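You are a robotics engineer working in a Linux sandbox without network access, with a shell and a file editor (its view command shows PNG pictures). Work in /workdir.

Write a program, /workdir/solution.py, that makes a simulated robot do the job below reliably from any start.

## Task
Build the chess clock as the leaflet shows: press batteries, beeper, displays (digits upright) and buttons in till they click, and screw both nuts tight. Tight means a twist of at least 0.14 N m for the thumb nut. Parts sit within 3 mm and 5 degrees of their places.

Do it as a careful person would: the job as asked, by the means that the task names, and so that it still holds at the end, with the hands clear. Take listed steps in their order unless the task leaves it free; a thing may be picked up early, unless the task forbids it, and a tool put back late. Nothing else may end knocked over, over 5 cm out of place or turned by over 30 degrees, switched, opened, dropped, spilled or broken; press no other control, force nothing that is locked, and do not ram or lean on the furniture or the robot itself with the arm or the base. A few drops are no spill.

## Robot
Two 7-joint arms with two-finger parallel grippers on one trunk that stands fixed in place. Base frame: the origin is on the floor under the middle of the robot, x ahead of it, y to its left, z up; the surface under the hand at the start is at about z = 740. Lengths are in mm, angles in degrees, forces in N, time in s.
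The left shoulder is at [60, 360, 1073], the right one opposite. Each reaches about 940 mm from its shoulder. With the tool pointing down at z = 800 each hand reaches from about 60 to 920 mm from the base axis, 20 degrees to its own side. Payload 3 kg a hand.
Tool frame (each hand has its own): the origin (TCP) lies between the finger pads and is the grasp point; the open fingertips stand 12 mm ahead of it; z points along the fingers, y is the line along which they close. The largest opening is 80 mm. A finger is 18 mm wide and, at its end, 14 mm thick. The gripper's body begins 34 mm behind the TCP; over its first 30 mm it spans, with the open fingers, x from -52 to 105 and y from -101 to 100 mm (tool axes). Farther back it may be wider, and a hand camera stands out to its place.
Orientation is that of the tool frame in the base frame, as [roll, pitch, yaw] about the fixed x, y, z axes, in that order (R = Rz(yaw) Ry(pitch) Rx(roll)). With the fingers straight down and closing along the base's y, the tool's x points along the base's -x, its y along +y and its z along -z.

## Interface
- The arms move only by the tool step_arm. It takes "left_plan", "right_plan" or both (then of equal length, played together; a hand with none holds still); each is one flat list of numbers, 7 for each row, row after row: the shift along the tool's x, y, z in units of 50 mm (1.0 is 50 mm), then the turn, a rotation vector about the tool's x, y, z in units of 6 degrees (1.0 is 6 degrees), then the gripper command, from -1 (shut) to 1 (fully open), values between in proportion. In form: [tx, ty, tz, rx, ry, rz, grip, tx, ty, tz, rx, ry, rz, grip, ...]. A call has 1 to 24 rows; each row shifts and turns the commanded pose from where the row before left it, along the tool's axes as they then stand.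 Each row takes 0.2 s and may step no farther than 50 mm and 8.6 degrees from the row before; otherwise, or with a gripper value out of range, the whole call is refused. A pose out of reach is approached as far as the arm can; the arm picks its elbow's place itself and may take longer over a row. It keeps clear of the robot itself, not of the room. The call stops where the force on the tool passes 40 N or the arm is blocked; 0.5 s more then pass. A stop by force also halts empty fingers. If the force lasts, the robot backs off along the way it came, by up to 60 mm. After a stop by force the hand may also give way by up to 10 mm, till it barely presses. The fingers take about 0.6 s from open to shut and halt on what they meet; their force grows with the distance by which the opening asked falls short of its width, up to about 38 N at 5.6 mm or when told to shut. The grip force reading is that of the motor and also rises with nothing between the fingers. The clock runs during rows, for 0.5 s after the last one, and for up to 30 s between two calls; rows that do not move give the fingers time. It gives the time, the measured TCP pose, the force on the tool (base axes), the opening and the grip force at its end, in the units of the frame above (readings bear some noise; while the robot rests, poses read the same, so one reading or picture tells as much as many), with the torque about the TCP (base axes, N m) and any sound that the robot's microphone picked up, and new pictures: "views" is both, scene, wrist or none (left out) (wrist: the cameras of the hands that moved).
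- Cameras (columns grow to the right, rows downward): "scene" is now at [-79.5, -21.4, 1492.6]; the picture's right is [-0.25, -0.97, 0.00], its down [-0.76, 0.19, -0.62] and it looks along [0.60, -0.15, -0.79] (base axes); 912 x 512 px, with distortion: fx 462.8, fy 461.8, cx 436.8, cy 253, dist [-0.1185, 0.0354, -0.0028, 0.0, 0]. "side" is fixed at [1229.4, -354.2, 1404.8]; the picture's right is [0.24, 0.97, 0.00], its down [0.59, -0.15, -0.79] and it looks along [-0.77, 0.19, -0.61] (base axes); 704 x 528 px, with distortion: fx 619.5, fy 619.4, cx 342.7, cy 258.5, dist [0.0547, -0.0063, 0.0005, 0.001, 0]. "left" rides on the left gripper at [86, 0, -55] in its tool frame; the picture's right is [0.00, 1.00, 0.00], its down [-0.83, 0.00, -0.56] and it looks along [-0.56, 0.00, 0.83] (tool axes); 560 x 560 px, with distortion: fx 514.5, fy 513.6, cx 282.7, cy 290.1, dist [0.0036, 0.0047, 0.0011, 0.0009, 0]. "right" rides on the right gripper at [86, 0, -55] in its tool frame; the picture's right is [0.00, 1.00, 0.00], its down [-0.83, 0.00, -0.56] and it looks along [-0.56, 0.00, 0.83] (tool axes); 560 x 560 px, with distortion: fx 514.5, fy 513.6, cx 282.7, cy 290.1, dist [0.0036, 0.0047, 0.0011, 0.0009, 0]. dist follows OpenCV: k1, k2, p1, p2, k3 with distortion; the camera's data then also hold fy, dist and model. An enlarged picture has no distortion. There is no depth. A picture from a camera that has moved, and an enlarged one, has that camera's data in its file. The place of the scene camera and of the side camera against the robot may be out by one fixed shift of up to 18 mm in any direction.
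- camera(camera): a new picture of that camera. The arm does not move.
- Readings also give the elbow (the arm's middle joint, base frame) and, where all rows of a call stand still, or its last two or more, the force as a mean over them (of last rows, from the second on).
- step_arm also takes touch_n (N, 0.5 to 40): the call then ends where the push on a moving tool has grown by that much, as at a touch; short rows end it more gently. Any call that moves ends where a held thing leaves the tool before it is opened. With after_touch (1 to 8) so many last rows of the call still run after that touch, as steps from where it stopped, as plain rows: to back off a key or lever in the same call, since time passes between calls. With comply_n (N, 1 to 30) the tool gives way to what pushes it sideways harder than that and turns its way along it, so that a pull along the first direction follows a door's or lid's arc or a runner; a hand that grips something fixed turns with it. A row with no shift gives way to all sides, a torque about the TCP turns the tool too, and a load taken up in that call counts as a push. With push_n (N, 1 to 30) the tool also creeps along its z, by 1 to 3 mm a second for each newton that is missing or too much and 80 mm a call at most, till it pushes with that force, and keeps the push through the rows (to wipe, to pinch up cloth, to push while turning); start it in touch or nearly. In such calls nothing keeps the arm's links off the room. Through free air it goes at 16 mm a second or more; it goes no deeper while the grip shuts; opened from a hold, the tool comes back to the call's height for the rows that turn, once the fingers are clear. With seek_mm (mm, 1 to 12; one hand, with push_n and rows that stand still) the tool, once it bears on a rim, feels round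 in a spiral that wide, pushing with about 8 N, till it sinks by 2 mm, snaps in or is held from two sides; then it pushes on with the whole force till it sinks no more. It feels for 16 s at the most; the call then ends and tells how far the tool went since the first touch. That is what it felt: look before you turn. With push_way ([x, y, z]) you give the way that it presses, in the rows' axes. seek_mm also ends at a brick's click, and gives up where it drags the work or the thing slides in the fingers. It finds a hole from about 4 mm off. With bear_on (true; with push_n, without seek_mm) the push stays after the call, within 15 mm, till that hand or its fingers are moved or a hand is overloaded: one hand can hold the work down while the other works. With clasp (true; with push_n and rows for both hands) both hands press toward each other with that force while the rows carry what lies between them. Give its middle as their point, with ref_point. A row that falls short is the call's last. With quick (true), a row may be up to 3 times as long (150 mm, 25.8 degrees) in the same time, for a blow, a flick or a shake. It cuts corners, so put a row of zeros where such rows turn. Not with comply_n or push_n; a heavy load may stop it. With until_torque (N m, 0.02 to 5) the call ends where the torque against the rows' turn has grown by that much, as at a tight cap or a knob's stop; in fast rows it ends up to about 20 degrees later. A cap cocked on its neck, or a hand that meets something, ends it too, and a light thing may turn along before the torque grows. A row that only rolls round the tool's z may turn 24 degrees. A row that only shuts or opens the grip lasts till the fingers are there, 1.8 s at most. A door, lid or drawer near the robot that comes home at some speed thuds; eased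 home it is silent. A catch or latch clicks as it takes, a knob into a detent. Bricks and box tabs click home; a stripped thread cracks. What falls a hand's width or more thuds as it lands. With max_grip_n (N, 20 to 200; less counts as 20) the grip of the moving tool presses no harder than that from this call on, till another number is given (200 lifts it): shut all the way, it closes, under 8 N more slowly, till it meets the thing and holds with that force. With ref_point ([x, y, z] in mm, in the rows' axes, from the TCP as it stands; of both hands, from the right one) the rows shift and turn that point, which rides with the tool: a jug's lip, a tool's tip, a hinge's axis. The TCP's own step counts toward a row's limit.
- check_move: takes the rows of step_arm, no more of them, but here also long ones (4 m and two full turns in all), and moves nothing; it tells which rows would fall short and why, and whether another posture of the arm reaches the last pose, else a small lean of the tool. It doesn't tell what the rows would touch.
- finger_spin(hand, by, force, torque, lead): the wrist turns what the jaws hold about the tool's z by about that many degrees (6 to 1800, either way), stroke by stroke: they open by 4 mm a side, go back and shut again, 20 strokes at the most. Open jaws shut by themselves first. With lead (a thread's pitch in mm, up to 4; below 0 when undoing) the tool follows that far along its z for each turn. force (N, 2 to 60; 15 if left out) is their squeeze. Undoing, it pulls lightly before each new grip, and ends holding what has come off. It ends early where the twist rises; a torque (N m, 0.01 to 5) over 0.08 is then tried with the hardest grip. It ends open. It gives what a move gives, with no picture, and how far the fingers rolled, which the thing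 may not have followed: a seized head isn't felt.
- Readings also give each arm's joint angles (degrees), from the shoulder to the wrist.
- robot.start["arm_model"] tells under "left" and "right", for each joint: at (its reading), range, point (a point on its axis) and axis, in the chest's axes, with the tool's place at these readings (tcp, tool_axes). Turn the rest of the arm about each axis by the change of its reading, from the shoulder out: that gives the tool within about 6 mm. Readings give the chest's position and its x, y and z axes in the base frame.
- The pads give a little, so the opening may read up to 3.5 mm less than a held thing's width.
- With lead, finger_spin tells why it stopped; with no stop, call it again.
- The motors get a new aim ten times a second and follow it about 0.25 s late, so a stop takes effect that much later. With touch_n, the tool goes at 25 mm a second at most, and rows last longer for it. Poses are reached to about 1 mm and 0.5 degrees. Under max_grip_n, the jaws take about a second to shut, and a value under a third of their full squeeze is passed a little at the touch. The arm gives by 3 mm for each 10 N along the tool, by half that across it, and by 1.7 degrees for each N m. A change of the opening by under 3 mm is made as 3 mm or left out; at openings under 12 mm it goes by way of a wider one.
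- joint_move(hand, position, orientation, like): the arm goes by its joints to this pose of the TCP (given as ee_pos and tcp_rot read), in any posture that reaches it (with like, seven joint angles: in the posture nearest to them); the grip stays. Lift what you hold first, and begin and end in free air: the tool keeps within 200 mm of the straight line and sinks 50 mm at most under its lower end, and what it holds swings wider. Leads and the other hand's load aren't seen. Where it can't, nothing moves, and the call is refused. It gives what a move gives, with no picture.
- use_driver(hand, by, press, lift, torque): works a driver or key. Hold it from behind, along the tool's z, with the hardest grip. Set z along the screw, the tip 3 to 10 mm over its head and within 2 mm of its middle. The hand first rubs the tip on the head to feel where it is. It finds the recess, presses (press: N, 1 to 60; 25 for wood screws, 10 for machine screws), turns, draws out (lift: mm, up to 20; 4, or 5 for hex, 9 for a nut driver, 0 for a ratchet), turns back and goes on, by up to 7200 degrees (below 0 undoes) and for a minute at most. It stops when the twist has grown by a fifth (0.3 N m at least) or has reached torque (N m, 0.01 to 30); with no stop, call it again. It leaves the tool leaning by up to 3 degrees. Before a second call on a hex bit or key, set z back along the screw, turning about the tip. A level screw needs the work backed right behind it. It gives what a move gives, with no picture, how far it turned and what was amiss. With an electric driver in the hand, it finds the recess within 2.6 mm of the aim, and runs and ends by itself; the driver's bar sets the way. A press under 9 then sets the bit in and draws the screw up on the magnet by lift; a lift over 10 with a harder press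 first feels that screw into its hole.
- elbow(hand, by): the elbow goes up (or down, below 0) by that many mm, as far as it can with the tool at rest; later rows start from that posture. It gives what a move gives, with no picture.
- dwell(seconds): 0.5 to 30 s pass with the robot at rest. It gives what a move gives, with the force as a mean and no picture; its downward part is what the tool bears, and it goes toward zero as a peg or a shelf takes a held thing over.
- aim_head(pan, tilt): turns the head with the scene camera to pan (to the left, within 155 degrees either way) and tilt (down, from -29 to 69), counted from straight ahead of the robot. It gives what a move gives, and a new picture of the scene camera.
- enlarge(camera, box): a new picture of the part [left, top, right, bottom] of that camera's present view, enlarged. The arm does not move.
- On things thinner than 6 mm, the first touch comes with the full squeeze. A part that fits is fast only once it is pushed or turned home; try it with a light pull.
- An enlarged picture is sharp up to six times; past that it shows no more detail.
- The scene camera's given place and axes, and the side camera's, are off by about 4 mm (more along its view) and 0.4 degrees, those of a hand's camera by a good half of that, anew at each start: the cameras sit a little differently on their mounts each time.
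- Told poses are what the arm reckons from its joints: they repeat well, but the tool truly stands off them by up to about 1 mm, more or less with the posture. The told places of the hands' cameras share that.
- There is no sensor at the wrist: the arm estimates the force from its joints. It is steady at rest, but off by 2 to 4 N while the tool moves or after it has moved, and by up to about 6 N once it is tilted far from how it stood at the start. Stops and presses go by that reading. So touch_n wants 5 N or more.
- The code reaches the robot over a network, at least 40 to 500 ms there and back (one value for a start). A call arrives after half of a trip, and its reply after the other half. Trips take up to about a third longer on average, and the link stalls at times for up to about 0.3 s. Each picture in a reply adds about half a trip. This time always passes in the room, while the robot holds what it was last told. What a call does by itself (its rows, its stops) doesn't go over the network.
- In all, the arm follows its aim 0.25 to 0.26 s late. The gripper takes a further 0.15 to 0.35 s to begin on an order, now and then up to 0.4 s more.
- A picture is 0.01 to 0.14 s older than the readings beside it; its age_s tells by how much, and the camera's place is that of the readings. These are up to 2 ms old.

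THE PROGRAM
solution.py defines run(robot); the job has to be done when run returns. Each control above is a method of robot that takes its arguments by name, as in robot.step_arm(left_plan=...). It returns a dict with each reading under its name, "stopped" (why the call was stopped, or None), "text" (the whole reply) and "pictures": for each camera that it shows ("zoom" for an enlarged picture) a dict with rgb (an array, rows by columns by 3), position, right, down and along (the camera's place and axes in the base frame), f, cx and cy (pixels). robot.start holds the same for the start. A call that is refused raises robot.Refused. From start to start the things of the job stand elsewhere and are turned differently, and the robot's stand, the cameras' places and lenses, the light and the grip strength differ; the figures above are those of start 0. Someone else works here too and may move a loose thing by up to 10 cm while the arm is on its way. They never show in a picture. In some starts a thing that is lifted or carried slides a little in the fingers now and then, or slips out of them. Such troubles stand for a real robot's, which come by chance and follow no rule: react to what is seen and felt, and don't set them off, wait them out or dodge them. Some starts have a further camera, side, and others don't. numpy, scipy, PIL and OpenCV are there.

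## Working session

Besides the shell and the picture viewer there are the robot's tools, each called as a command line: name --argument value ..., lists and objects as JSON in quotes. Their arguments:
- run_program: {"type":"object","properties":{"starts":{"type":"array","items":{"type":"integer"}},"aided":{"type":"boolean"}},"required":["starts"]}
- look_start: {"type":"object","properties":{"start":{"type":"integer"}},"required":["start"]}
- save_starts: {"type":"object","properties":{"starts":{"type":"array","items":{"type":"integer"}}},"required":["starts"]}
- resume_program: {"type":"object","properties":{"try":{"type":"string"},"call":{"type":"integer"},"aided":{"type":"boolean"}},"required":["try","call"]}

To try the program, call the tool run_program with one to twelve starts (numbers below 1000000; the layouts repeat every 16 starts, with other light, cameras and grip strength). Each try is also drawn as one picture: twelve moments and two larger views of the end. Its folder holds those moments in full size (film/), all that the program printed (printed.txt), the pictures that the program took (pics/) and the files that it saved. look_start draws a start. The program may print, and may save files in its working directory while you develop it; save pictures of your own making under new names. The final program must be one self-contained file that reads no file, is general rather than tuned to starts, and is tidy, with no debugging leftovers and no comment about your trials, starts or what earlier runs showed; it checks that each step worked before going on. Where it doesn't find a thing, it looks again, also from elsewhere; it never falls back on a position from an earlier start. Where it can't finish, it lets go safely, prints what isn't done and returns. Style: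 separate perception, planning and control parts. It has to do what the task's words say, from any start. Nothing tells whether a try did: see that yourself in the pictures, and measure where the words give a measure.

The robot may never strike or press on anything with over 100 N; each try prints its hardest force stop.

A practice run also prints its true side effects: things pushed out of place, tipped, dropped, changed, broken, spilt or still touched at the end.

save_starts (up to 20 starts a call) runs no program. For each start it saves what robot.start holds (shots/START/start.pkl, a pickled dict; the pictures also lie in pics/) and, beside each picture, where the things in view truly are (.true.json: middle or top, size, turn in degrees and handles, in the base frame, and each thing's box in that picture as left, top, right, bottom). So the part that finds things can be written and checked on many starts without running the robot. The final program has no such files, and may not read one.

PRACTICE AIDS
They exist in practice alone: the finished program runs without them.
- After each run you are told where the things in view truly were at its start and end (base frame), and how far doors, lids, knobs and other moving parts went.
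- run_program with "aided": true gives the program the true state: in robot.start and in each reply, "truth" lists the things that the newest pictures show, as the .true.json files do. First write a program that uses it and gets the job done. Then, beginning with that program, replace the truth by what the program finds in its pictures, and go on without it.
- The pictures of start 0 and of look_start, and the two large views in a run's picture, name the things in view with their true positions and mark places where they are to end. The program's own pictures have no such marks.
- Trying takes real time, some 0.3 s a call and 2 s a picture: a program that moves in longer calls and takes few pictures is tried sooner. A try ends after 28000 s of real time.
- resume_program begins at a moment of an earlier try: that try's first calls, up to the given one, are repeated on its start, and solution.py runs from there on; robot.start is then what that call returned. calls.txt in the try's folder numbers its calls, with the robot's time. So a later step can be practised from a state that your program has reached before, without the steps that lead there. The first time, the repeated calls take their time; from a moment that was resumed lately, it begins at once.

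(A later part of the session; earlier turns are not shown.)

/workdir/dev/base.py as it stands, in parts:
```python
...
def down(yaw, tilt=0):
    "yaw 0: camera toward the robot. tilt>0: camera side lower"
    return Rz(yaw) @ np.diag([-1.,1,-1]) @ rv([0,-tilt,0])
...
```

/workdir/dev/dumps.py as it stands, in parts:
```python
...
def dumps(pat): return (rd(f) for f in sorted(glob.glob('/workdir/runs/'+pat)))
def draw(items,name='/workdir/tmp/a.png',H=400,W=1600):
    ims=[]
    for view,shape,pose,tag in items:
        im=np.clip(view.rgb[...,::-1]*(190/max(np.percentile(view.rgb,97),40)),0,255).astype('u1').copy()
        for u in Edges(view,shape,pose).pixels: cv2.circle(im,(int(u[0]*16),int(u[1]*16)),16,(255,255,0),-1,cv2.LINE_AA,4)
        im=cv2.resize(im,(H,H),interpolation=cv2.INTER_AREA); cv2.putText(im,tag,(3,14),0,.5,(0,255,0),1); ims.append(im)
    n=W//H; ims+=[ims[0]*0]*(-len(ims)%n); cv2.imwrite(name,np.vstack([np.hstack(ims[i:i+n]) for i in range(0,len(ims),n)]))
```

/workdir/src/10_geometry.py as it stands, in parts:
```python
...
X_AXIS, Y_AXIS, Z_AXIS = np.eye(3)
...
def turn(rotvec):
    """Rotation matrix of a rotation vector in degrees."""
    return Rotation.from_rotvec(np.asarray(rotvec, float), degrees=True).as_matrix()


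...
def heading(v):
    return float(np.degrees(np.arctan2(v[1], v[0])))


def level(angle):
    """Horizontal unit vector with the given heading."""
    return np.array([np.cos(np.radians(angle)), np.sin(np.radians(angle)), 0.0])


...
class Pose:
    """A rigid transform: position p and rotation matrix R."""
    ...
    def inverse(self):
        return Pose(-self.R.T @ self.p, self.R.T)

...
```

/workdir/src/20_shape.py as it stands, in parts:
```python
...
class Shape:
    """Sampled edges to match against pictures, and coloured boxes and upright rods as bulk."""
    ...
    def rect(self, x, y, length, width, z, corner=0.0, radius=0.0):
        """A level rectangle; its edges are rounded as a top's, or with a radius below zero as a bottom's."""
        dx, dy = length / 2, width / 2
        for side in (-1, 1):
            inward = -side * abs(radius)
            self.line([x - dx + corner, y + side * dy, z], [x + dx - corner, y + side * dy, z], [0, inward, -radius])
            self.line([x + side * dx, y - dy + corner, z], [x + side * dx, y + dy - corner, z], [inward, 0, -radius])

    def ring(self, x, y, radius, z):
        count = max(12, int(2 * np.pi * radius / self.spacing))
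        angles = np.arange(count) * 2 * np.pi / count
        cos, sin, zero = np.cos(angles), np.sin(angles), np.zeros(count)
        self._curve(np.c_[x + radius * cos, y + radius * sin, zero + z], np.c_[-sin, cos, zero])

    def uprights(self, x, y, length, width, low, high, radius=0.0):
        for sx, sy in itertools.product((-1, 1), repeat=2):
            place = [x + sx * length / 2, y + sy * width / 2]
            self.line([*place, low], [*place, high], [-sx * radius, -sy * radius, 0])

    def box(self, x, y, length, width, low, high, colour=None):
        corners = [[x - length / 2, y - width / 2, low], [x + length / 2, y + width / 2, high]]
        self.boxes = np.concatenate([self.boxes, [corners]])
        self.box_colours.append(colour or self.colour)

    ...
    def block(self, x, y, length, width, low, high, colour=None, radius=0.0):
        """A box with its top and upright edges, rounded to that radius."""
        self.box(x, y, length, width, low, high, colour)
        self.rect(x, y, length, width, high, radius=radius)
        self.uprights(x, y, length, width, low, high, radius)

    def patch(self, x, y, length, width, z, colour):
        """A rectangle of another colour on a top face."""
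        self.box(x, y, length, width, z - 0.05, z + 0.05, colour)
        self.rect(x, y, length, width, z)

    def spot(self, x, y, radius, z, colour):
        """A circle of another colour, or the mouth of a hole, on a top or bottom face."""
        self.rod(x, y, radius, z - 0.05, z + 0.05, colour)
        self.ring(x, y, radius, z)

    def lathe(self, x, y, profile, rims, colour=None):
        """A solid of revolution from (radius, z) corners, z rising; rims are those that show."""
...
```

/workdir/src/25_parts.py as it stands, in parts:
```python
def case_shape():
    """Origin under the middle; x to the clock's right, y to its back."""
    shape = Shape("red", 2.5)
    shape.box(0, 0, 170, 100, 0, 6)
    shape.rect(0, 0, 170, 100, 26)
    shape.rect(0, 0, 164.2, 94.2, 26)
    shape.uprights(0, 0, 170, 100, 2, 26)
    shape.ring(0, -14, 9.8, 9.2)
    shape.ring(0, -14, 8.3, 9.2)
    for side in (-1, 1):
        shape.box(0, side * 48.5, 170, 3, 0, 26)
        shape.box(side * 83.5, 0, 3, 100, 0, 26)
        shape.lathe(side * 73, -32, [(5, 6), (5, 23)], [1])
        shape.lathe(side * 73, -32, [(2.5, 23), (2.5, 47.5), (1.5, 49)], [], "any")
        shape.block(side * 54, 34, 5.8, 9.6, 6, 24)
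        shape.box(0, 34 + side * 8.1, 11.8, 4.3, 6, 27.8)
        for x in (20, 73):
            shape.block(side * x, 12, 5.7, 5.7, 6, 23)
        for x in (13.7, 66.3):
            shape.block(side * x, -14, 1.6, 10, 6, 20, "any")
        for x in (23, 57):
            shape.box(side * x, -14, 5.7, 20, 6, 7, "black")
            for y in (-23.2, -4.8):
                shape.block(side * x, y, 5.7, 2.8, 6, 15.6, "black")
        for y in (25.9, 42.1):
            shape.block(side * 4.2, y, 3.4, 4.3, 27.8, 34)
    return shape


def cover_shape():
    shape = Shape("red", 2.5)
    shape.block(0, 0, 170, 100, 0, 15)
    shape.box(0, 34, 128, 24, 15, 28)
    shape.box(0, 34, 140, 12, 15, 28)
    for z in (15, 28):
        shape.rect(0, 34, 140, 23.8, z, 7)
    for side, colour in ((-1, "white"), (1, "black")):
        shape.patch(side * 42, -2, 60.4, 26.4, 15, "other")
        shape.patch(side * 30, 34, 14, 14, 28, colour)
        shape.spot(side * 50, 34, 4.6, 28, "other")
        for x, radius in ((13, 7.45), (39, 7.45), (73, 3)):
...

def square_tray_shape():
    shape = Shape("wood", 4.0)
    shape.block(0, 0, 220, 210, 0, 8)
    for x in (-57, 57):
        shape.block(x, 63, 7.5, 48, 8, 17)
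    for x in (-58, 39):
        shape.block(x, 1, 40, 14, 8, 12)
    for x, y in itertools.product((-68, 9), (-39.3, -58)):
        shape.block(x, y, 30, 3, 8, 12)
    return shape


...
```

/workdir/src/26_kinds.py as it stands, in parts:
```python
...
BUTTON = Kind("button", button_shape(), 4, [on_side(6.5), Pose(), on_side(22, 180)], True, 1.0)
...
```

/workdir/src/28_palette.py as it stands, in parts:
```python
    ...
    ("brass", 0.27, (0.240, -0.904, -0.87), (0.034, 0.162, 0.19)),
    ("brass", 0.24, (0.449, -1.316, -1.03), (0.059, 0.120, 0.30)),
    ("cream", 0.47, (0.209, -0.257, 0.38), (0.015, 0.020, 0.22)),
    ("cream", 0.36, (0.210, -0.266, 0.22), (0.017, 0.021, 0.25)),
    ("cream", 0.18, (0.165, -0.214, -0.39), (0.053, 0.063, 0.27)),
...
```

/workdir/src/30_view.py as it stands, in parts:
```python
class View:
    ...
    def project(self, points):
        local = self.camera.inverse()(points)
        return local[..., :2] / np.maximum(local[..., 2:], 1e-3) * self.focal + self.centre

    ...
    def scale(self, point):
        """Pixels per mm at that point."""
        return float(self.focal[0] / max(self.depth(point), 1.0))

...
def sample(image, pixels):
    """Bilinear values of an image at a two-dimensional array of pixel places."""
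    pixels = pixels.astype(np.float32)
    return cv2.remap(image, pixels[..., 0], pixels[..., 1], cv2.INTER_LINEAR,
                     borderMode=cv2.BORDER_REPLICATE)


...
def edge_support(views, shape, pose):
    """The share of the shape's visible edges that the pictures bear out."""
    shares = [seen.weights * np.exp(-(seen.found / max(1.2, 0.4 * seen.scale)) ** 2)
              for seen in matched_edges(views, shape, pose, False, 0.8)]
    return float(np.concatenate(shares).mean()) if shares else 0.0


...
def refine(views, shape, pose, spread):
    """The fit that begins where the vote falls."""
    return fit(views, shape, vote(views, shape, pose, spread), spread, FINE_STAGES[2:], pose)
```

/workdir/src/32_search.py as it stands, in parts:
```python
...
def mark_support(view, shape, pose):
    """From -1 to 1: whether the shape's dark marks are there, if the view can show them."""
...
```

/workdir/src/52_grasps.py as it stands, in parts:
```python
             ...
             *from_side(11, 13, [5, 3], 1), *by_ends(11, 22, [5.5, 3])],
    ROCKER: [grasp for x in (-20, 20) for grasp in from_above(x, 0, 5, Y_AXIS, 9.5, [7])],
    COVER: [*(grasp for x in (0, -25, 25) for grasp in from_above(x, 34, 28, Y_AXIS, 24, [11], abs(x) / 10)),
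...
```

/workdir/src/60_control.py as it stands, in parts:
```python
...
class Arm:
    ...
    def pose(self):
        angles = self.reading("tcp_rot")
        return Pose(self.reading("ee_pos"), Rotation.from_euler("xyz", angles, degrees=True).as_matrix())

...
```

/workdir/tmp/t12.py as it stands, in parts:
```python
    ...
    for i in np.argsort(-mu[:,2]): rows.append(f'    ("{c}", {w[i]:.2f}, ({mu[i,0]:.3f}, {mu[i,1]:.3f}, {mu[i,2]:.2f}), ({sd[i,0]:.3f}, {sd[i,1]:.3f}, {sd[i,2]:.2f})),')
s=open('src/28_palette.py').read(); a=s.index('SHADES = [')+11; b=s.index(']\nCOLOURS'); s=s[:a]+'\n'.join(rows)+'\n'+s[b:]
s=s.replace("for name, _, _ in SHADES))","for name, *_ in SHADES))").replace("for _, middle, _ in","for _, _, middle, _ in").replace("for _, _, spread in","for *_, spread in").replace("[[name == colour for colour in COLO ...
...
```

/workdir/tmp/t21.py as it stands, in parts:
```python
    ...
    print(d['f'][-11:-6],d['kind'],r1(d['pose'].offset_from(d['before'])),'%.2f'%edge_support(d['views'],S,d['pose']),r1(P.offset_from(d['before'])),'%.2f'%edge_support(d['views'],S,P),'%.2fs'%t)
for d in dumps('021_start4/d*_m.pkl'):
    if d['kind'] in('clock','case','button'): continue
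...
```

```bash
cd /workdir && cat dev/dims.py dev/dumps.py dev/tail.sh dev/show.py dev/res.sh dev/m.py dev/exp5.py; ls runs; ls runs/021_start4 | head -100; nproc
```

```text
import sys; sys.path.insert(0,'/workdir/dev'); from dumps import *
def display(L=58,W=24,H=14,b=.6,gl=55,gw=21,gz=14.05):
    s=Shape('glass',1.5); s.block(0,0,L,W,0,H,'black',b); s.patch(0,0,gl,gw,gz,'glass'); return s
def rocker(L=120,W=10,H=5,b=.8):
    s=Shape('white',2.); s.block(0,0,L,W,-5,H,None,b); s.rect(0,0,L,W,-5,radius=-b); return s
def battery(r=7.2,R=7.25,e=25,c=20.9,f=6.75,fe=25.05):
    s=Shape('orange',1.2); s.lathe(0,0,[(r,-c),(r,c)],[0,1])
    s.lathe(0,0,[(R,-e),(R,-c)],[0],'any'); s.lathe(0,0,[(R,c),(R,e)],[1],'any')
    for k in(-1,1): s.ring(0,0,f,k*fe)
    return s
def beeper(r0=7.4,z0=.8,r=8,z1=14.3,r2=7.4,H=15,h=1.6):
    s=Shape('black',1.); s.lathe(0,0,[(r0,0),(r,z0),(r,z1),(r2,H)],[1,2,3]); s.spot(0,0,h,H,'any'); return s
def button(r0=6.,z0=.5,r=6.5,z1=20.2,r2=5.2,H=22,h=3.45,gz=7.):
    s=Shape('cream',.8); s.lathe(0,0,[(r0,0),(r,z0),(r,z1),(r2,H)],[0,1,3]); s.spot(0,0,h,0,'any'); s.ring(0,0,r,gz); return s
def nut(r0=5.8,z0=4,r=9.85,z1=13.6,r2=9.45,H=14,h=2.8):
    s=Shape('brass',1.); s.lathe(0,0,[(r0,0),(r0,z0),(r,z0),(r,z1),(r2,H)],[0,2,3,4]); s.spot(0,0,h,H,'any'); return s
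def plunger(r0=4,z0=25,r=11,z1=35,r2=9,H=37,zb=.6):
    s=Shape('white',1.); s.lathe(0,0,[(r0,zb),(r0,z0)],[0],'any'); s.lathe(0,0,[(r,z0),(r,z1),(r2,H)],[0,1,2]); return s
def cover(L=170,W=100,H=15,b=.5,rw=24,rl=140,rz=28,rb=1.,wl=60.4,ww=26.4,wx=42,px=30,ps=14,hx=50,hr=4.6,br=7.45,sr=3,sx=73):
    s=Shape('red',2.5); s.block(0,0,L,W,0,H,None,b); s.box(0,34,128,rw,H,rz); s.box(0,34,rl,12,H,rz)
    s.rect(0,34,rl,rw,H,7); s.rect(0,34,rl,rw,rz,7,rb)
    for side,c in((-1,'white'),(1,'black')):
        s.patch(side*wx,-2,wl,ww,H,'other'); s.patch(side*px,34,ps,ps,rz,c); s.spot(side*hx,34,hr,rz,'other')
        for x,r in((13,br),(39,br),(sx,sr)): s.spot(side*x,-32,r,H,'other')
    return s
def board(L=160,W=60,T=2,bl=16,bw=24,bz=14,bb=.5,hr=3,hx=73,cl=44,cw=6,pr=2.3,pz=8,pr2=1.6,pz2=9,ex=30.3,ew=2,el=28.6,kz=5,ky=13.3,kl=18,kx=20.3):
    s=Shape('green',2.); s.box(0,0,L,W,0,T); s.rect(0,0,L,W,T,3); s.block(0,12,bl,bw,T,bz,'black',bb)
    for side in(-1,1):
        s.spot(side*hx,-18,hr,T,'other'); s.patch(side*42,12,cl,cw,T,'brass')
        for x in(13,39): s.lathe(side*x,-18,[(pr,2),(pr,pz),(pr2,pz2)],[2],'any')
        for end in(-1,1):
            s.block(side*42+end*ex,12,ew,el,T,kz,'black')
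            for y in(12-ky,12+ky): s.block(side*42+end*kx,y,kl,ew,T,kz,'black')
    return s
def case(L=170,W=100,H=26,il=164.2,iw=94.2,b=.3,r1_=9.8,r2=8.3,rz=9.2,pr=5,pz=23,sr=2.5,sw=5.8,sl=9.6,sz=24,qw=5.7,qz=23,p1=13.7,p2=66.3,pt=1.6,pw=10,ph=20,cy=9.2,cw=2.8,cl=5.7,cz=15.6,ky=8.1,kx=4.2,kl=3.4,kw=4.3,kz=34):
    s=Shape('red',2.5); s.box(0,0,L,W,0,6); s.rect(0,0,L,W,H,radius=b); s.rect(0,0,il,iw,H); s.uprights(0,0,L,W,2,H,b); s.ring(0,-14,r1_,rz); s.ring(0,-14,r2,rz)
    for side in(-1,1):
        s.box(0,side*(W+iw)/4,L,(W-iw)/2,0,H); s.box(side*(L+il)/4,0,(L-il)/2,W,0,H)
        s.lathe(side*73,-32,[(pr,6),(pr,pz)],[1]); s.lathe(side*73,-32,[(sr,23),(sr,47.5),(1.5,49)],[],'any')
        s.block(side*54,34,sw,sl,6,sz); s.box(0,34+side*ky,11.8,kw,6,27.8)
        for x in(20,73): s.block(side*x,12,qw,qw,6,qz)
        for x in(p1,p2): s.block(side*x,-14,pt,pw,6,ph,'any')
        for x in(23,57):
            s.box(side*x,-14,5.7,20,6,7,'black')
            for y in(-14-cy,-14+cy): s.block(side*x,y,cl,cw,6,cz,'black')
        for y in(34-ky,34+ky): s.block(side*kx,y,kl,kw,27.8,kz)
    return s
import inspect
def solve(fn,names,fixed=(),show=False):
    par={k:v.default for k,v in inspect.signature(fn).parameters.items()}; p0=dict(par); keys=[k for k in par if k not in fixed]
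    sets=[d for d in dumps('023_start2[02]/d*_set.pkl') if d['kind'] in names]; S=fn(**par); items=[]
    for d in sets:
        k=d['K']; V=d['views']; cands=[d['pose']]
        if k is BUTTON: cands.append(d['pose']@Pose([0,0,22],turn([180,0,0])))
        P=max((refine(V,S,c,[1.5,1.5,1,1+k.sway/3,1+k.sway/3,2]) for c in cands),key=lambda P:edge_support(V,S,P)); G=grounded(k,P)
        print('  ',d['kind'],len(V),'dz %.2f'%(P.p[2]-G.p[2]),'tilt %.1f'%P.tilt,'sup %.2f'%edge_support(V,S,P))
        if abs(P.p[2]-G.p[2])<1.5: P=G
        items+=[[v,P,P] for v in V]
    sp=np.array([.5,.5,.35,.15,.15,.3])
    for it in range(8):
        S=fn(**par); SS=[fn(**{**par,k:par[k]+1e-4}) for k in keys]; A=np.eye(len(keys))/.5**2; B=np.array([(p0[k]-par[k])/.5**2 for k in keys]); reach=[.6,.6,.45,.45,.35,.35,.3,.3][it]
        for item in items:
            v,P0,P=item; item[2]=P=fit([v],S,P,sp,[(False,reach)]*2,P0); E=Edges(v,S,P); E.match_contrast(reach)
            eye=P.inverse()(v.camera.p); a,_,b=S.edges(eye); pts=a+b; idx=[np.argmin(((pts-q)**2).sum(1)) for q in E.points]
            m=E.misses(P); J=E.slopes(P); w=E.trust(m,reach); cols=[]
            for s2 in SS:
                a,_,b=s2.edges(eye); cols.append(((v.project(P((a+b)[idx]))-E.pixels)*E.normals).sum(1)/1e-4 if len(a)==len(pts) else 0*m)
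            C=np.array(cols).T; C[np.abs(C)>200]=0; H=J.T*w@J+np.diag(sp**-2); X=C.T*w@J@np.linalg.inv(H)
            A+=C.T*w@C-X@(J.T*w@C); B+=-C.T*w@m-X@(-J.T*w@m+P0.offset_from(P)/sp**2)
        for k,dv in zip(keys,np.linalg.solve(A,B)): par[k]+=dv
    print(fn.__name__,{k:round(float(v),2) for k,v in par.items()},'sup %.2f'%np.mean([edge_support([v],S,P) for v,_,P in items]))
    if show: draw([(v,S,P,'') for v,_,P in items[:12]])
if __name__=='__main__':
    solve(display,['display'],['H']); solve(rocker,['rocker bar'],['H']); solve(battery,['battery']); solve(beeper,['beeper'],['H']); solve(button,['button'],['H']); solve(nut,['nut'],['H']); solve(plunger,['white plunger','black plunger'],['H'])
    solve(cover,['cover'],['H']); solve(board,['board'],['T']); solve(case,['case'],['H'])
import sys,glob,pickle,time; sys.path.insert(0,'/workdir/dev'); from replay import load
g=load(); globals().update(g); import os; os.chdir('/workdir')
K={k.name:k for k in [CASE,LEAFLET,*TRAYS,*PARTS]}
def mkview(d):
    v=View.__new__(View); v.rgb=d['rgb']; v.focal,v.centre=d['focal'],d['centre']; v.size=np.array(v.rgb.shape[1::-1]); v.camera=Pose(*d['camera']); v.told=Pose(*d['told'])
    v.smooth=cv2.GaussianBlur(v.rgb.astype(np.float32),(0,0),0.8); v.palette=Palette.__new__(Palette); v.palette.cast=d['cast']
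    v.screens=[(K[n].shape if isinstance(n,str) else fingers_shape(int(n)),Pose(p,R)) for n,p,R in d['screens'] if n!='clock']; return v
def rd(f):
    d=pickle.load(open(f,'rb')); d['views']=[mkview(v) for v in d['views']]
    for k in('pose','before'):
        if k in d: d[k]=Pose(*d[k])
    d['K']=K.get(d['kind']); d['f']=f; return d
def dumps(pat): return (rd(f) for f in sorted(glob.glob('/workdir/runs/'+pat)))
def draw(items,name='/workdir/tmp/a.png',H=400,W=1600):
    ims=[]
    for view,shape,pose,tag in items:
        im=np.clip(view.rgb[...,::-1]*(190/max(np.percentile(view.rgb,97),40)),0,255).astype('u1').copy()
        for u in Edges(view,shape,pose).pixels: cv2.circle(im,(int(u[0]*16),int(u[1]*16)),16,(255,255,0),-1,cv2.LINE_AA,4)
        im=cv2.resize(im,(H,H),interpolation=cv2.INTER_AREA); cv2.putText(im,tag,(3,14),0,.5,(0,255,0),1); ims.append(im)
    n=W//H; ims+=[ims[0]*0]*(-len(ims)%n); cv2.imwrite(name,np.vstack([np.hstack(ims[i:i+n]) for i in range(0,len(ims),n)]))
#!/bin/bash
d=$(ls -d /workdir/runs/*_start$1 | tail -1); echo $d; shift; cat $d/notes.txt | cut -c1-${1:-200}
import sys; sys.path.insert(0,'/workdir/dev'); from replay import *
import numpy as np
run=sys.argv[1]; a,b=int(sys.argv[2]),int(sys.argv[3]); 
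for n,name,k,r in records(run):
    if a<=n<=b:
        if isinstance(r,str): print(n,name,'REFUSED',r); continue
        hs=[h for h in('left','right') if f'{h}_plan' in k or k.get('hand')==h or k.get('camera')==h] 
        for h in hs if "time_s" in r else ():
            pl=np.array(k.get(f'{h}_plan',[0]*7)).reshape(-1,7)
            print(n,name,h[0],f't{r["time_s"]}',len(pl),(pl[:,:3].sum(0)*50).round(1),'g%.0f'%((pl[-1,6]+1)*40),{a:b for a,b in k.items() if 'plan' not in a and a not in('push_way','box','camera','hand')},r[h+'_ee_pos'],r[h+'_tcp_rot'],'F',r[h+'_contact_force'],'T',r[h+'_wrist_torque'],'w',r[h+'_grip_width'],r.get('heard',''),(r['stopped'] or '')[:70])
        if len(sys.argv)>4: print('   ',[l for l in r['text'].split('\n') if not l.startswith(('left','right','chest','head p','time_s'))])
#!/bin/bash
# usage: res.sh statefile extra.py -> solution.py with STATE embedded
cd /workdir; echo "STATE=pickle.loads(base64.b64decode('$(base64 -w0 $1)'))" > tmp/state.py; shift; dev/mk.sh dev/debug.py tmp/state.py "$@"
import sys,cv2,glob,numpy as np
# m.py height width files... : flow montage into tmp/a.png
H,Wd=int(sys.argv[1]),int(sys.argv[2]); rows=[[]]
for f in sys.argv[3:]:
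    i=cv2.imread(f); i=cv2.resize(i,(i.shape[1]*H//i.shape[0],H),interpolation=cv2.INTER_AREA); cv2.putText(i,f.split('/')[-1][:-4],(3,14),0,.5,(0,255,0),1)
    if sum(x.shape[1] for x in rows[-1])+i.shape[1]>Wd and rows[-1]: rows.append([])
    rows[-1].append(i)
rows=[np.hstack(r) for r in rows]; w=max(r.shape[1] for r in rows)
cv2.imwrite('/workdir/tmp/a.png',np.vstack([np.pad(r,((0,0),(0,w-r.shape[1]),(0,0))) for r in rows]))
def run(robot):
    job=Job(robot); W=job.world
    arm=next(a for a in job.crew.arms if a.load); slot=next(s for s in SLOTS if s not in W.seated); load=arm.load
    place=job.crew.planner().placement(arm,load,slot).pose; frame=W.clock.pose; tool=load.tool_for(frame@place)
    st=lambda t:note(' ',t,r1(frame.R.T@(arm.pose.p-tool.p)),'yaw',round(arm.pose.yaw),'F',r1(arm.force),'T',arm.reading('wrist_torque'),'w',arm.width,'j7',arm.joints[6],'t',arm.link.readings['time_s'])
    job.fitter.lower(arm,slot,tool,frame); st('lowered'); arm.load=None
    for i in range(5):
        r=arm.link.call('finger_spin',hand=arm.name,by=720,force=15,torque=.2,lead=1.0); arm.aim=arm.pose; st('spin')
        P=frame@place; v=arm.photograph(P(slot.kind.shape.corners),12); overlay([v],slot.kind.shape,P,'spin')
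        if r['stopped']: break
run=quiet(run)
002_start5
003_start4
004_start4
005_start6
006_start4
007_start4
008_start4
009_start16
009_start17
010_start16
010_start18
010_start19
010_start21
010_start23
010_start24
010_start25
010_start26
010_start27
010_start28
010_start29
010_start30
011_start0
012_start0
013_start4
014_start4
015_start4
016_start4
017_start4
018_start4
019_start4
020_start4
021_start4
022_start4
023_start20
023_start22
calls.txt
d0064_m.pkl
d0073_h.pkl
d0074_m.pkl
d0076_h.pkl
d0077_m.pkl
d0088_done.pkl
d0096_m.pkl
d0105_h.pkl
d0106_m.pkl
d0108_h.pkl
d0109_m.pkl
d0138_done.pkl
d0146_m.pkl
d0155_h.pkl
d0156_m.pkl
d0158_h.pkl
d0159_m.pkl
d0168_done.pkl
d0176_m.pkl
d0185_h.pkl
d0186_m.pkl
d0188_h.pkl
d0189_m.pkl
d0198_done.pkl
d0204_m.pkl
d0214_h.pkl
d0215_m.pkl
d0217_h.pkl
d0218_m.pkl
d0229_done.pkl
d0239_m.pkl
d0249_h.pkl
d0250_m.pkl
d0252_h.pkl
d0253_m.pkl
d0263_done.pkl
d0271_m.pkl
d0280_h.pkl
d0296_h.pkl
d0297_m.pkl
d0299_h.pkl
d0300_m.pkl
d0327_h.pkl
d0347_m.pkl
d0358_h.pkl
d0377_h.pkl
d0378_m.pkl
d0380_h.pkl
d0381_m.pkl
d0389_done.pkl
d0397_m.pkl
d0408_h.pkl
d0424_h.pkl
d0425_m.pkl
d0427_h.pkl
d0428_m.pkl
d0455_h.pkl
d0476_m.pkl
d0487_h.pkl
d0503_h.pkl
d0504_m.pkl
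d0506_h.pkl
d0507_m.pkl
d0515_done.pkl
d0521_m.pkl
d0531_h.pkl
d0545_m.pkl
d0557_h.pkl
d0573_h.pkl
d0574_m.pkl
d0576_h.pkl
d0577_m.pkl
d0586_done.pkl
d0594_m.pkl
d0603_h.pkl
d0614_m.pkl
d0626_h.pkl
d0642_h.pkl
d0643_m.pkl
d0645_h.pkl
d0646_m.pkl
d0673_h.pkl
d0694_m.pkl
d0705_h.pkl
d0721_h.pkl
d0722_m.pkl
d0724_h.pkl
d0725_m.pkl
d0733_done.pkl
d0739_m.pkl
d0748_h.pkl
d0749_m.pkl
d0751_h.pkl
d0752_m.pkl
d0760_done.pkl
d0766_m.pkl
d0775_h.pkl
d0776_m.pkl
d0778_h.pkl
2
```

View /workdir/start0/pics/000_scene.png

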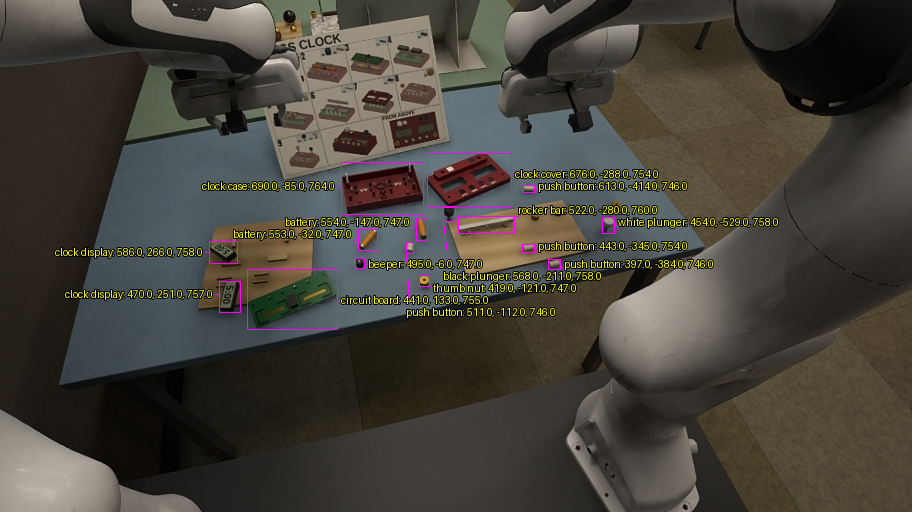

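```bash
cd /workdir && ls tmp | head -80; ls runs/002_start5/pics | head -30; cat dev/replay.py
```

```text
a.png
b.png
c1.py
cal.pkl
f16.pkl
f18.pkl
f19.pkl
f23.pkl
f24.pkl
f25.pkl
f26.pkl
f27.pkl
f28.pkl
f29.pkl
f30.pkl
m0.png
m1.png
m1.py
m2.png
m2.py
m3.png
pix.pkl
r.py
rp
s16.png
s18.png
s19.png
s23.png
s24.png
s25.png
s26.png
s27.png
s28.png
s29.png
s30.png
state.py
t.py
t1.py
t10.py
t11.py
t12.py
t13.py
t14.py
t15.py
t16.py
t2.py
t20.py
t21.py
t22.py
t23.py
t3.py
t4.py
t5.py
t6.py
t7.py
t8.py
t9.py
truth.py
worlds.pkl
000_left.json
000_left.png
000_right.json
000_right.png
000_scene.json
000_scene.png
000_side.json
000_side.png
001_zoom.json
001_zoom.png
002_zoom.json
002_zoom.png
003_zoom.json
003_zoom.png
004_zoom.json
004_zoom.png
005_zoom.json
005_zoom.png
006_zoom.json
006_zoom.png
007_zoom.json
007_zoom.png
"""python dev/replay.py RUN [extra files]: runs src+extras offline against the logged replies (cwd tmp/rp)."""
import sys,os,glob,pickle,cv2,shutil
def records(run):
    with open(f'{run}/log.pkl','rb') as f:
        while True:
            try: yield pickle.load(f)
            except EOFError: return
class End(BaseException): pass
class Fake:
    class Refused(Exception): pass
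    def __init__(s,run,first=0):
        s.run=run; s.L=list(records(run)); s.i=0; s.files=dict(zip([n for n,_,_,r in s.L if not isinstance(r,str) and r['pictures']],sorted({int(os.path.basename(f).split('_')[0]) for f in glob.glob(run+'/pics/*.png')}))); s.start=s.fill(s.L[0]); s.i=first
        if first: s.start={**s.start,**{k:v for k,v in s.L[first][3].items() if k!='pictures'}}
    def fill(s,rec):
        n,_,_,r=rec
        if isinstance(r,str): raise s.Refused(r)
        for c,p in r['pictures'].items(): p['rgb']=cv2.imread(f'{s.run}/pics/{s.files[n]:03d}_{c}.png')[...,::-1]
        return r
    def __getattr__(s,name):
        def call(**k):
            s.i+=1
            if s.i>=len(s.L) or s.L[s.i][1]!=name: raise End(f'replay ends at {s.i}: wanted {name}, had {s.L[s.i][1] if s.i<len(s.L) else None}')
            return s.fill(s.L[s.i])
        return call
def load(*extra):
    g={}
    for f in sorted(glob.glob('/workdir/src/*.py'))+['/workdir/dev/debug.py',*extra]: exec(compile(open(f).read(),f,'exec'),g)
    g['DBG']['replay']=True; shutil.rmtree('/workdir/tmp/rp',ignore_errors=True); os.makedirs('/workdir/tmp/rp'); os.chdir('/workdir/tmp/rp'); return g
if __name__=='__main__':
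    run=os.path.abspath(sys.argv[1]); g=load(*[os.path.abspath(f) for f in sys.argv[2:]])
    try: g['run'](Fake(run))
    except End as e: print(e)
```

```bash
cd /workdir && python dev/m.py 390 1600 runs/002_start5/pics/00[1-7]_zoom.png && python -c "
import cv2; print(cv2.imread('tmp/a.png').shape)"
```

```text
(1560, 1382, 3)
```

View /workdir/tmp/a.png

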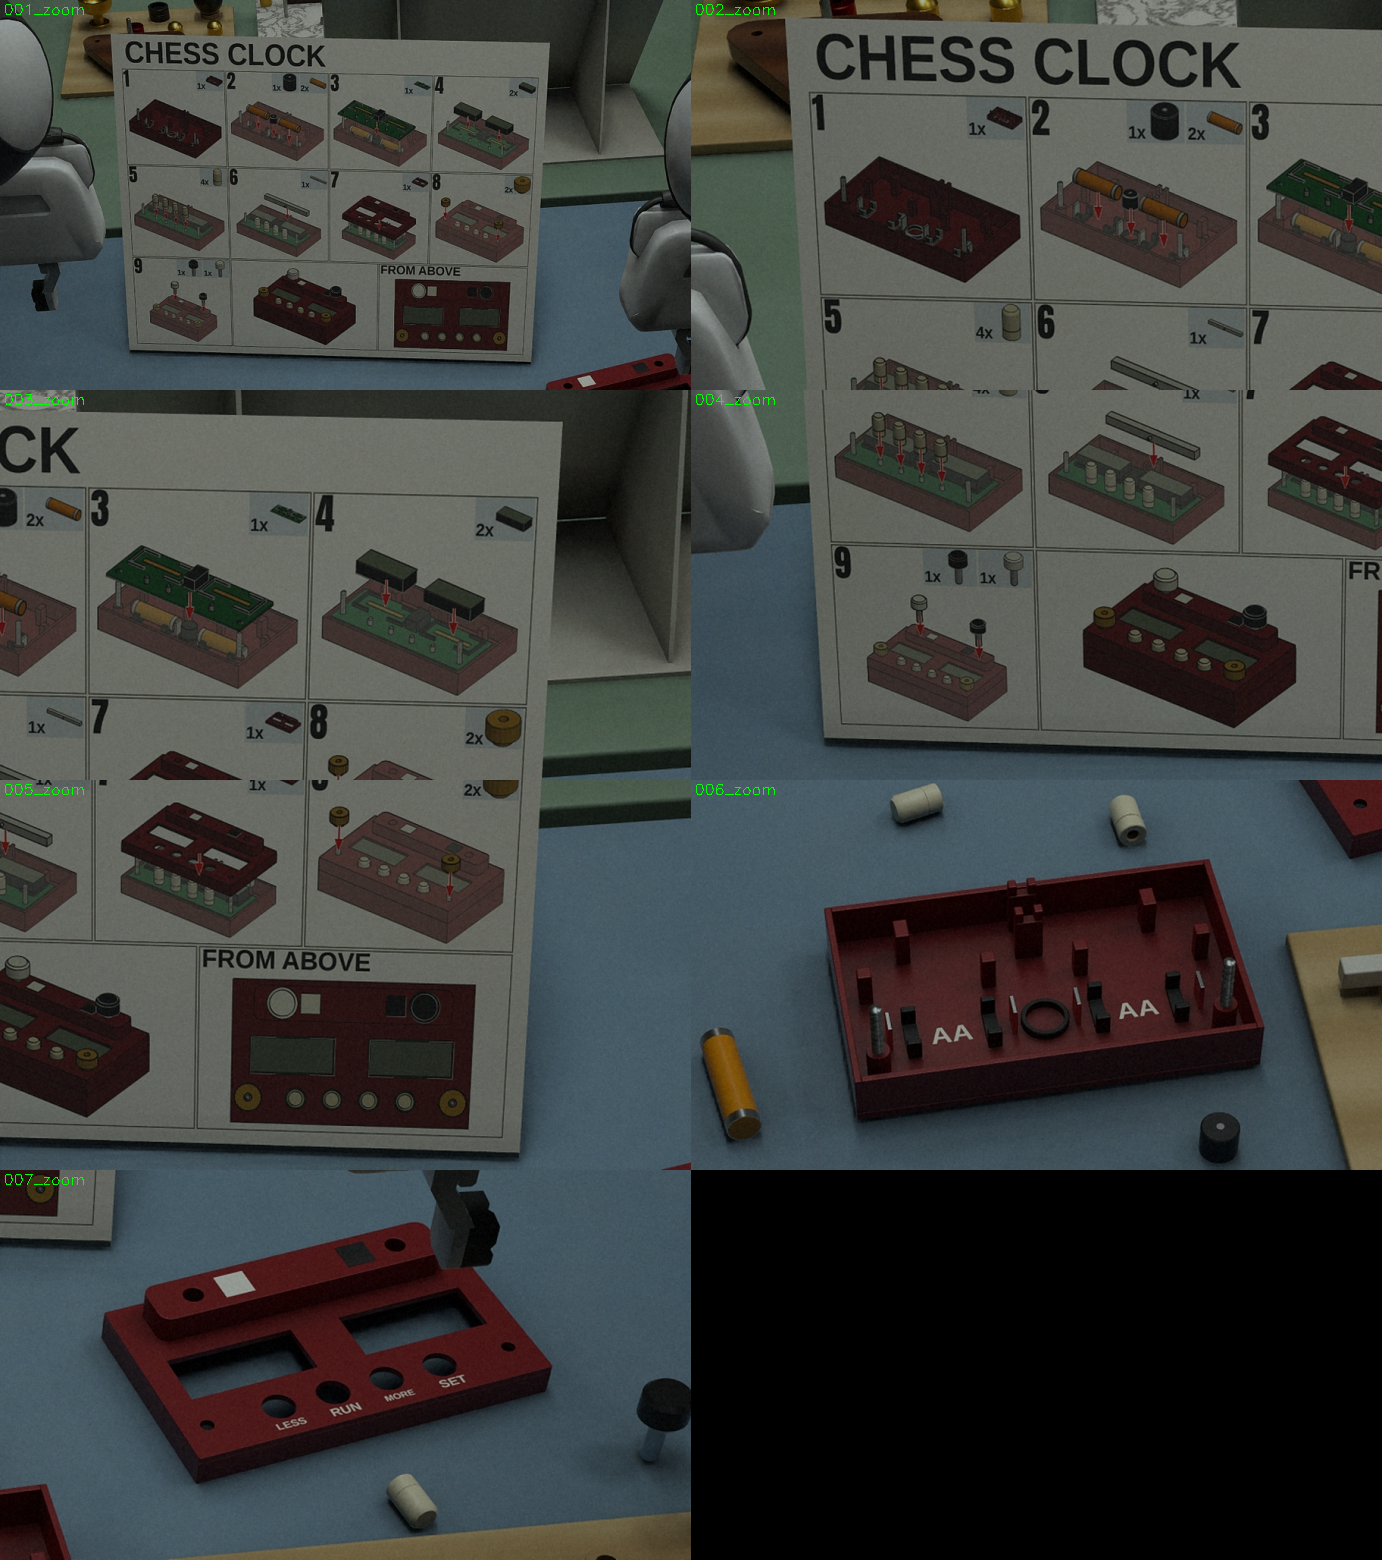

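```bash
cd /workdir && cp -r src tmp/src_v1 && python - <<'E'
import re
p='src/25_parts.py'; s=open(p).read()
a=s.index('def case_shape'); b=s.index('def square_tray_shape')
new='''def case_shape():
    """Origin under the middle; x to the clock's right, y to its back."""
    shape = Shape("red", 2.5)
    shape.box(0, 0, 170, 100, 0, 6)
    shape.rect(0, 0, 169.9, 99.9, 26)
    shape.rect(0, 0, 164.1, 94.1, 26)
    shape.uprights(0, 0, 169.9, 99.9, 2, 26)
    shape.ring(0, -14, 10.15, 10)
    shape.ring(0, -14, 8.2, 10)
    for side in (-1, 1):
        shape.box(0, side * 48.5, 170, 3, 0, 26)
        shape.box(side * 83.5, 0, 3, 100, 0, 26)
        shape.lathe(side * 73, -32, [(5, 6), (5, 23)], [1])
        shape.lathe(side * 73, -32, [(2.5, 23), (2.5, 47.5), (1.5, 49)], [], "any")
        shape.block(side * 54, 34, 5.8, 9.6, 6, 24)
        shape.box(0, 34 + side * 8.1, 11.8, 4.3, 6, 27.8)
        for x in (20, 73):
            shape.block(side * x, 12, 5.7, 5.7, 6, 23)
        for x in (13.6, 66.4):
            shape.block(side * x, -14, 1.75, 10, 6, 19.9, "any")
        for x in (23, 57):
            shape.box(side * x, -14, 5.7, 20, 6, 7, "black")
            for y in (-23.2, -4.8):
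                shape.block(side * x, y, 5.7, 2.8, 6, 15.6, "black")
        for y in (25.9, 42.1):
            shape.block(side * 4.2, y, 3.4, 4.3, 27.8, 34)
    return shape


def cover_shape():
    shape = Shape("red", 2.5)
    shape.block(0, 0, 170, 100, 0, 15)
    shape.box(0, 34, 128, 24, 15, 28)
    shape.box(0, 34, 140, 12, 15, 28)
    for z in (15, 28):
        shape.rect(0, 34, 139.8, 23.9, z, 7)
    for side, colour in ((-1, "white"), (1, "black")):
        shape.patch(side * 42, -2, 60.4, 26.4, 15, "other")
        shape.patch(side * 30, 34, 14, 14, 28, colour)
        shape.spot(side * 50, 34, 4.6, 28, "other")
        for x, radius in ((13, 7.4), (39, 7.4), (73, 3)):
            shape.spot(side * x, -32, radius, 15, "other")
    return shape


def board_shape():
    shape = Shape("green", 2.0)
    shape.box(0, 0, 160, 60, 0, 2)
    shape.rect(0, 0, 160, 60, 2, 3)
    shape.block(0, 12, 15.9, 24.1, 2, 14, "black", 0.5)
    for side in (-1, 1):
        shape.spot(side * 73, -18, 3, 2, "other")
        shape.patch(side * 42, 12, 44, 6, 2, "brass")
        for x in (13, 39):
            shape.lathe(side * x, -18, [(2.5, 2), (2.5, 8), (1.6, 9)], [2], "any")
        for end in (-1, 1):
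            shape.block(side * 42 + end * 30.3, 12, 2, 28.6, 2, 5, "black")
            for y in (-1.3, 25.3):
                shape.block(side * 42 + end * 20.8, y, 18, 2, 2, 5, "black")
    return shape


def display_shape():
    """Its marks lie on strokes of "5:00" where the face would be blank if it were upside down."""
    shape = Shape("glass", 1.5)
    shape.block(0, 0, 58, 24, 0, 14, "black", 1.1)
    shape.patch(0, 0, 54.9, 20.9, 14, "glass")
    shape.box(0, 0, 40, 15, 14, 14.1, "any")
    for x, y in ((6.6, 1.8), (17.6, 2.0), (10.8, -3.0), (-14.0, 1.2)):
        shape.marks.append(([x, y, 14.2], [-x, -y, 14.2]))
    return shape


def battery_shape():
    shape = Shape("orange", 1.2)
    shape.lathe(0, 0, [(7.25, -21), (7.25, 21)], [0, 1])
    shape.lathe(0, 0, [(7.25, -25.05), (7.25, -21)], [0], "any")
    shape.lathe(0, 0, [(7.25, 21), (7.25, 25.05)], [1], "any")
    for end in (-1, 1):
        shape.ring(0, 0, 6.9, end * 25.1)
    return shape


def beeper_shape():
    shape = Shape("black", 1.0)
    shape.lathe(0, 0, [(7.4, 0), (8, 1), (8, 14.3), (7.4, 15)], [1, 2, 3])
    shape.spot(0, 0, 1.6, 15, "any")
    return shape


GROOVE_Z = 7.05


def button_shape():
    """The hole is at the lower end, and a fine groove runs round it."""
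    shape = Shape("cream", 0.8)
    shape.lathe(0, 0, [(6.1, 0), (6.5, 0.4), (6.5, 20), (5.05, 22)], [0, 1, 3])
    shape.spot(0, 0, 3.5, 0, "any")
    shape.ring(0, 0, 6.5, GROOVE_Z)
    for angle in range(0, 360, 60):
        shape.marks.append((level(angle) - 0.2 * Z_AXIS, 4.8 * level(angle) - 0.2 * Z_AXIS))
    return shape


def nut_shape():
    shape = Shape("brass", 1.0)
    shape.lathe(0, 0, [(5.8, 0), (5.8, 4.1), (9.9, 4.1), (9.9, 13.5), (9.55, 14)], [0, 2, 3, 4])
    for z in (0, 14):
        shape.spot(0, 0, 2.8, z, "any")
    return shape


def plunger_shape(colour):
    shape = Shape(colour, 1.0)
    shape.lathe(0, 0, [(3, 0), (4, 1.3), (4, 25)], [1], "any")
    shape.lathe(0, 0, [(11, 25), (11, 35), (9, 37)], [0, 1, 2])
    return shape


def rocker_shape():
    """Origin in the middle of the axle, which runs along y."""
    shape = Shape("white", 2.0)
    shape.block(0, 0, 119.9, 9.9, -5, 5, radius=0.75)
    shape.rect(0, 0, 119.9, 9.9, -5, radius=-0.75)
    shape.box(0, 0, 3, 20, -1.5, 1.5, "any")
    return shape


'''
open(p,'w').write(s[:a]+new+s[b:])
p='src/28_palette.py'; s=open(p).read()
s=s.replace('''    ("brass", 0.24, (0.449, -1.316, -1.03), (0.059, 0.120, 0.30)),
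''','''    ("brass", 0.24, (0.449, -1.316, -1.03), (0.059, 0.120, 0.30)),
    ("brass", 0.10, (0.200, -0.700, 0.60), (0.040, 0.200, 0.25)),
''')
open(p,'w').write(s)
p='src/52_grasps.py'; s=open(p).read()
s=s.replace('23.8','24').replace('57.8','58').replace('Y_AXIS, 9.5, [7]','Y_AXIS, 10, [7]').replace('19.7','19.8')
open(p,'w').write(s)
E
cat > tmp/t30.py <<'E'
import sys; sys.path.insert(0,'/workdir/dev'); from dumps import *
def groove(view,pose,z):
    eye=pose.inverse()(view.camera.p); out=[level(heading(eye)+a)*6.5 for a in range(-40,41,8)]
    pts=np.array([[o+[0,0,h] for o in out] for h in z+np.arange(-2.5,2.55,.1)])
    prof=np.log(sample(view.smooth,view.project(pose(pts))).mean(-1)+6).mean(1)
    return float(((prof[:-12]+prof[12:])/2-prof[6:-6]).max())
FL=Pose([0,0,22],turn([180,0,0]))
items=[]
for d in list(dumps('021_start4/d*_m.pkl'))+list(dumps('023_start2*/d*_set.pkl')):
    if d['K'] is BUTTON:
        V=d['views']; out=[]
        for P in (d['pose'],d['pose']@FL):
            Q=refine(V,BUTTON.shape,P,[1,1,.5,1,1,2]); out.append((round(edge_support(V,BUTTON.shape,Q),2),[round(groove(v,Q,GROOVE_Z),3) for v in V[-3:]],round(np.mean([mark_support(v,BUTTON.shape,Q) for v in V]),1)))
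        print(d['f'][-22:],round(V[-1].scale(P.p),1),out); items.append((V[-1],BUTTON.shape,d['pose'],d['f'][-11:-4]))
draw(items,H=260,W=1560)
E
python tmp/t30.py
```

```text
021_start4/d0271_m.pkl 11.8 [(0.5, [0.004, 0.01], np.float64(0.0)), (0.77, [0.106, 0.23], np.float64(-0.5))]
021_start4/d0347_m.pkl 11.6 [(0.74, [0.003, 0.207], np.float64(1.0)), (0.54, [0.002, 0.015], np.float64(0.0))]
021_start4/d0397_m.pkl 11.8 [(0.4, [0.002, 0.009], np.float64(-0.1)), (0.69, [0.078, 0.272], np.float64(0.0))]
021_start4/d0476_m.pkl 12.2 [(0.64, [0.003, 0.209], np.float64(1.0)), (0.39, [0.001, 0.011], np.float64(0.0))]
021_start4/d0521_m.pkl 12.8 [(0.58, [0.01, 0.016], np.float64(0.0)), (0.72, [0.055, 0.266], np.float64(-0.4))]
021_start4/d0545_m.pkl 11.9 [(0.73, [0.082, 0.497], np.float64(0.2)), (0.43, [0.002, 0.008], np.float64(-0.1))]
021_start4/d0594_m.pkl 13.0 [(0.77, [0.015, 0.295], np.float64(0.0)), (0.59, [0.005, 0.013], np.float64(0.0))]
021_start4/d0614_m.pkl 11.8 [(0.47, [0.006, 0.011], np.float64(-0.2)), (0.73, [0.092, 0.442], np.float64(-0.4))]
021_start4/d0694_m.pkl 12.1 [(0.63, [0.005, 0.243], np.float64(1.0)), (0.37, [0.001, 0.011], np.float64(0.0))]
_start20/d0332_set.pkl 15.3 [(0.76, [0.045, 0.413, 0.098], np.float64(0.3)), (0.44, [0.004, 0.005, 0.004], np.float64(-0.1))]
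_start22/d0301_set.pkl 15.3 [(0.42, [0.006, 0.007, 0.006], np.float64(-0.2)), (0.53, [0.177, 0.133, 0.059], np.float64(-0.2))]
```

```bash
cd /workdir && grep -E "^\[[0-9]+\] (==|  +feel|  frame)" runs/021_start4/notes.txt | cut -c1-110 | awk '{c++; if ($2=="==") c=0; if (c<5) print}' | head -70; tail -5 runs/021_start4/calls.txt | cut -c1-200
```

```text
[56] == beeper
[81]   feel 6 True [-0.2, 0.4, 2.2] F [-1.3, 0.1, 1.5] w 14.8
[82]   feel 12 True [-0.5, 0.6, 2.1] F [-0.5, 0.7, 1.3] w 14.8
[83]   feel 20 True [-2.8, 0.9, 0.1] F [-0.2, 0.3, 3.0] w 14.8
[84]   feel 30 False [-4.6, 1.3, -3.1] F [-9.6, -1.9, 28.6] w 14.8
[88] == left battery
[113]   feel 6 True [0.6, 0.5, 12.2] F [-0.1, -0.4, 1.0] w 13.2
[115]   feel 6 True [0.5, 0.6, 12.2] F [1.0, 0.1, 2.4] w 13.2
[117]   feel 6 True [-0.7, -0.2, 12.7] F [0.0, 1.0, 1.1] w 13.2
[119]   feel 6 True [0.2, 1.1, 11.8] F [0.2, 0.1, 3.3] w 13.2
[138] == right battery
[163]   feel 6 True [0.1, 0.9, 5.2] F [-0.3, -1.3, 3.6] w 13.2
[164]   feel 12 False [0.0, 0.7, 0.1] F [-0.5, -1.5, 11.3] w 13.2
[168] == board
[194]   feel 6 True [0.1, 0.8, 0.6] F [-0.2, 0.3, 2.1] w 13.2
[198] == left display
[222]   feel 6 True [0.2, -0.4, 0.6] F [-1.5, 0.3, 2.2] w 23.2
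[223]   feel 12 True [0.1, 0.2, 0.4] F [0.0, 0.3, 2.9] w 23.2
[224]   feel 20 True [0.6, 0.2, -0.2] F [0.5, -0.5, 3.5] w 23.2
[225]   feel 30 True [0.5, 0.8, -3.0] F [3.3, -0.3, 0.3] w 23.2
[229] == right display
[257]   feel 6 True [0.4, 0.4, 0.4] F [1.0, -0.3, 2.3] w 23.1
[258]   feel 12 True [-0.3, 0.5, 0.4] F [1.1, -0.1, 3.7] w 23.1
[259]   feel 20 True [0.5, 0.9, -0.9] F [1.1, -1.4, 3.2] w 23.1
[263] == button 1
[304]   feel 6 True [0.2, -0.3, 9.9] F [1.7, 0.2, 2.2] w 11.8
[306]   feel 6 True [0.3, -0.1, 9.8] F [1.1, -0.1, 2.2] w 11.8
[308]   feel 6 True [-0.5, 0.3, 9.7] F [0.7, 0.7, 1.9] w 11.8
[310]   feel 6 True [0.1, 0.6, 9.7] F [1.7, 0.9, 2.6] w 11.8
[340] == button 1
[385]   feel 6 True [-0.4, 0.6, 2.2] F [1.0, -0.1, 1.9] w 11.6
[389] == button 2
[432]   feel 6 True [0.9, 0.4, 7.8] F [0.9, 0.0, 1.9] w 12.0
[434]   feel 6 True [0.5, 0.6, 8.0] F [0.6, 0.6, 1.0] w 12.0
[436]   feel 6 True [0.0, 0.2, 7.7] F [0.6, -1.7, 2.1] w 12.0
[438]   feel 6 True [0.1, 1.0, 7.9] F [0.8, -1.2, 1.5] w 12.0
[470] == button 2
[511]   feel 6 True [-0.3, -0.1, 2.7] F [-0.4, 0.8, 2.0] w 11.3
[515] == button 3
[581]   feel 6 True [-0.2, 0.1, 1.3] F [-0.9, -1.5, 3.3] w 11.6
[582]   feel 12 True [0.1, 0.4, 0.4] F [0.6, -1.7, 2.1] w 11.6
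[586] == button 4
[650]   feel 6 True [-0.1, 0.4, 9.0] F [0.8, -0.8, 2.1] w 11.8
[652]   feel 6 True [0.6, -0.7, 8.9] F [0.3, 0.3, 2.5] w 11.8
[654]   feel 6 True [-1.0, 0.7, 9.2] F [0.6, -1.3, 1.6] w 11.8
[656]   feel 6 True [0.3, 0.8, 9.0] F [-0.4, 1.4, 2.0] w 11.8
[688] == button 4
[729]   feel 6 True [-1.0, 0.3, 1.2] F [1.2, 1.7, 1.7] w 11.6
[733] == rocker bar
[756]   feel 6 True [-0.6, 0.5, -0.3] F [-0.6, -0.9, 3.2] w 9.1
[760] == cover
[783]   feel 6 True [-0.7, 0.7, 6.3] F [-0.1, -1.2, 1.5] w 23.5
[785]   feel 6 True [0.2, 1.4, 6.6] F [0.1, 1.2, 1.7] w 23.5
[787]   feel 6 True [-0.7, 1.4, 5.1] F [-0.2, -0.4, 1.7] w 23.5
[789]   feel 6 True [0.2, 1.4, 5.3] F [0.3, 0.3, 1.8] w 23.5
[821] == cover
[844]   feel 6 True [0.6, 1.6, 7.6] F [2.1, -0.1, 0.5] w 23.4
[846]   feel 6 True [0.5, 0.9, 2.1] F [0.6, -1.2, 2.3] w 23.4
[848]   feel 6 True [-0.4, 1.0, 1.6] F [0.6, -1.5, 3.6] w 23.4
[850]   feel 6 True [0.1, 1.0, 1.9] F [0.1, -1.9, 0.6] w 23.4
[858] == left nut
[883]   feel 6 True [0.4, -0.1, 3.9] F [-0.7, 0.1, 2.3] w 18.8
[887] == right nut
[902] == right nut
[914] == right nut
913 1861.0 s enlarge
914 1861.7 s enlarge
915 1868.1 s step_arm
916 1869.4 s step_arm
917 1869.8 s enlarge
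```

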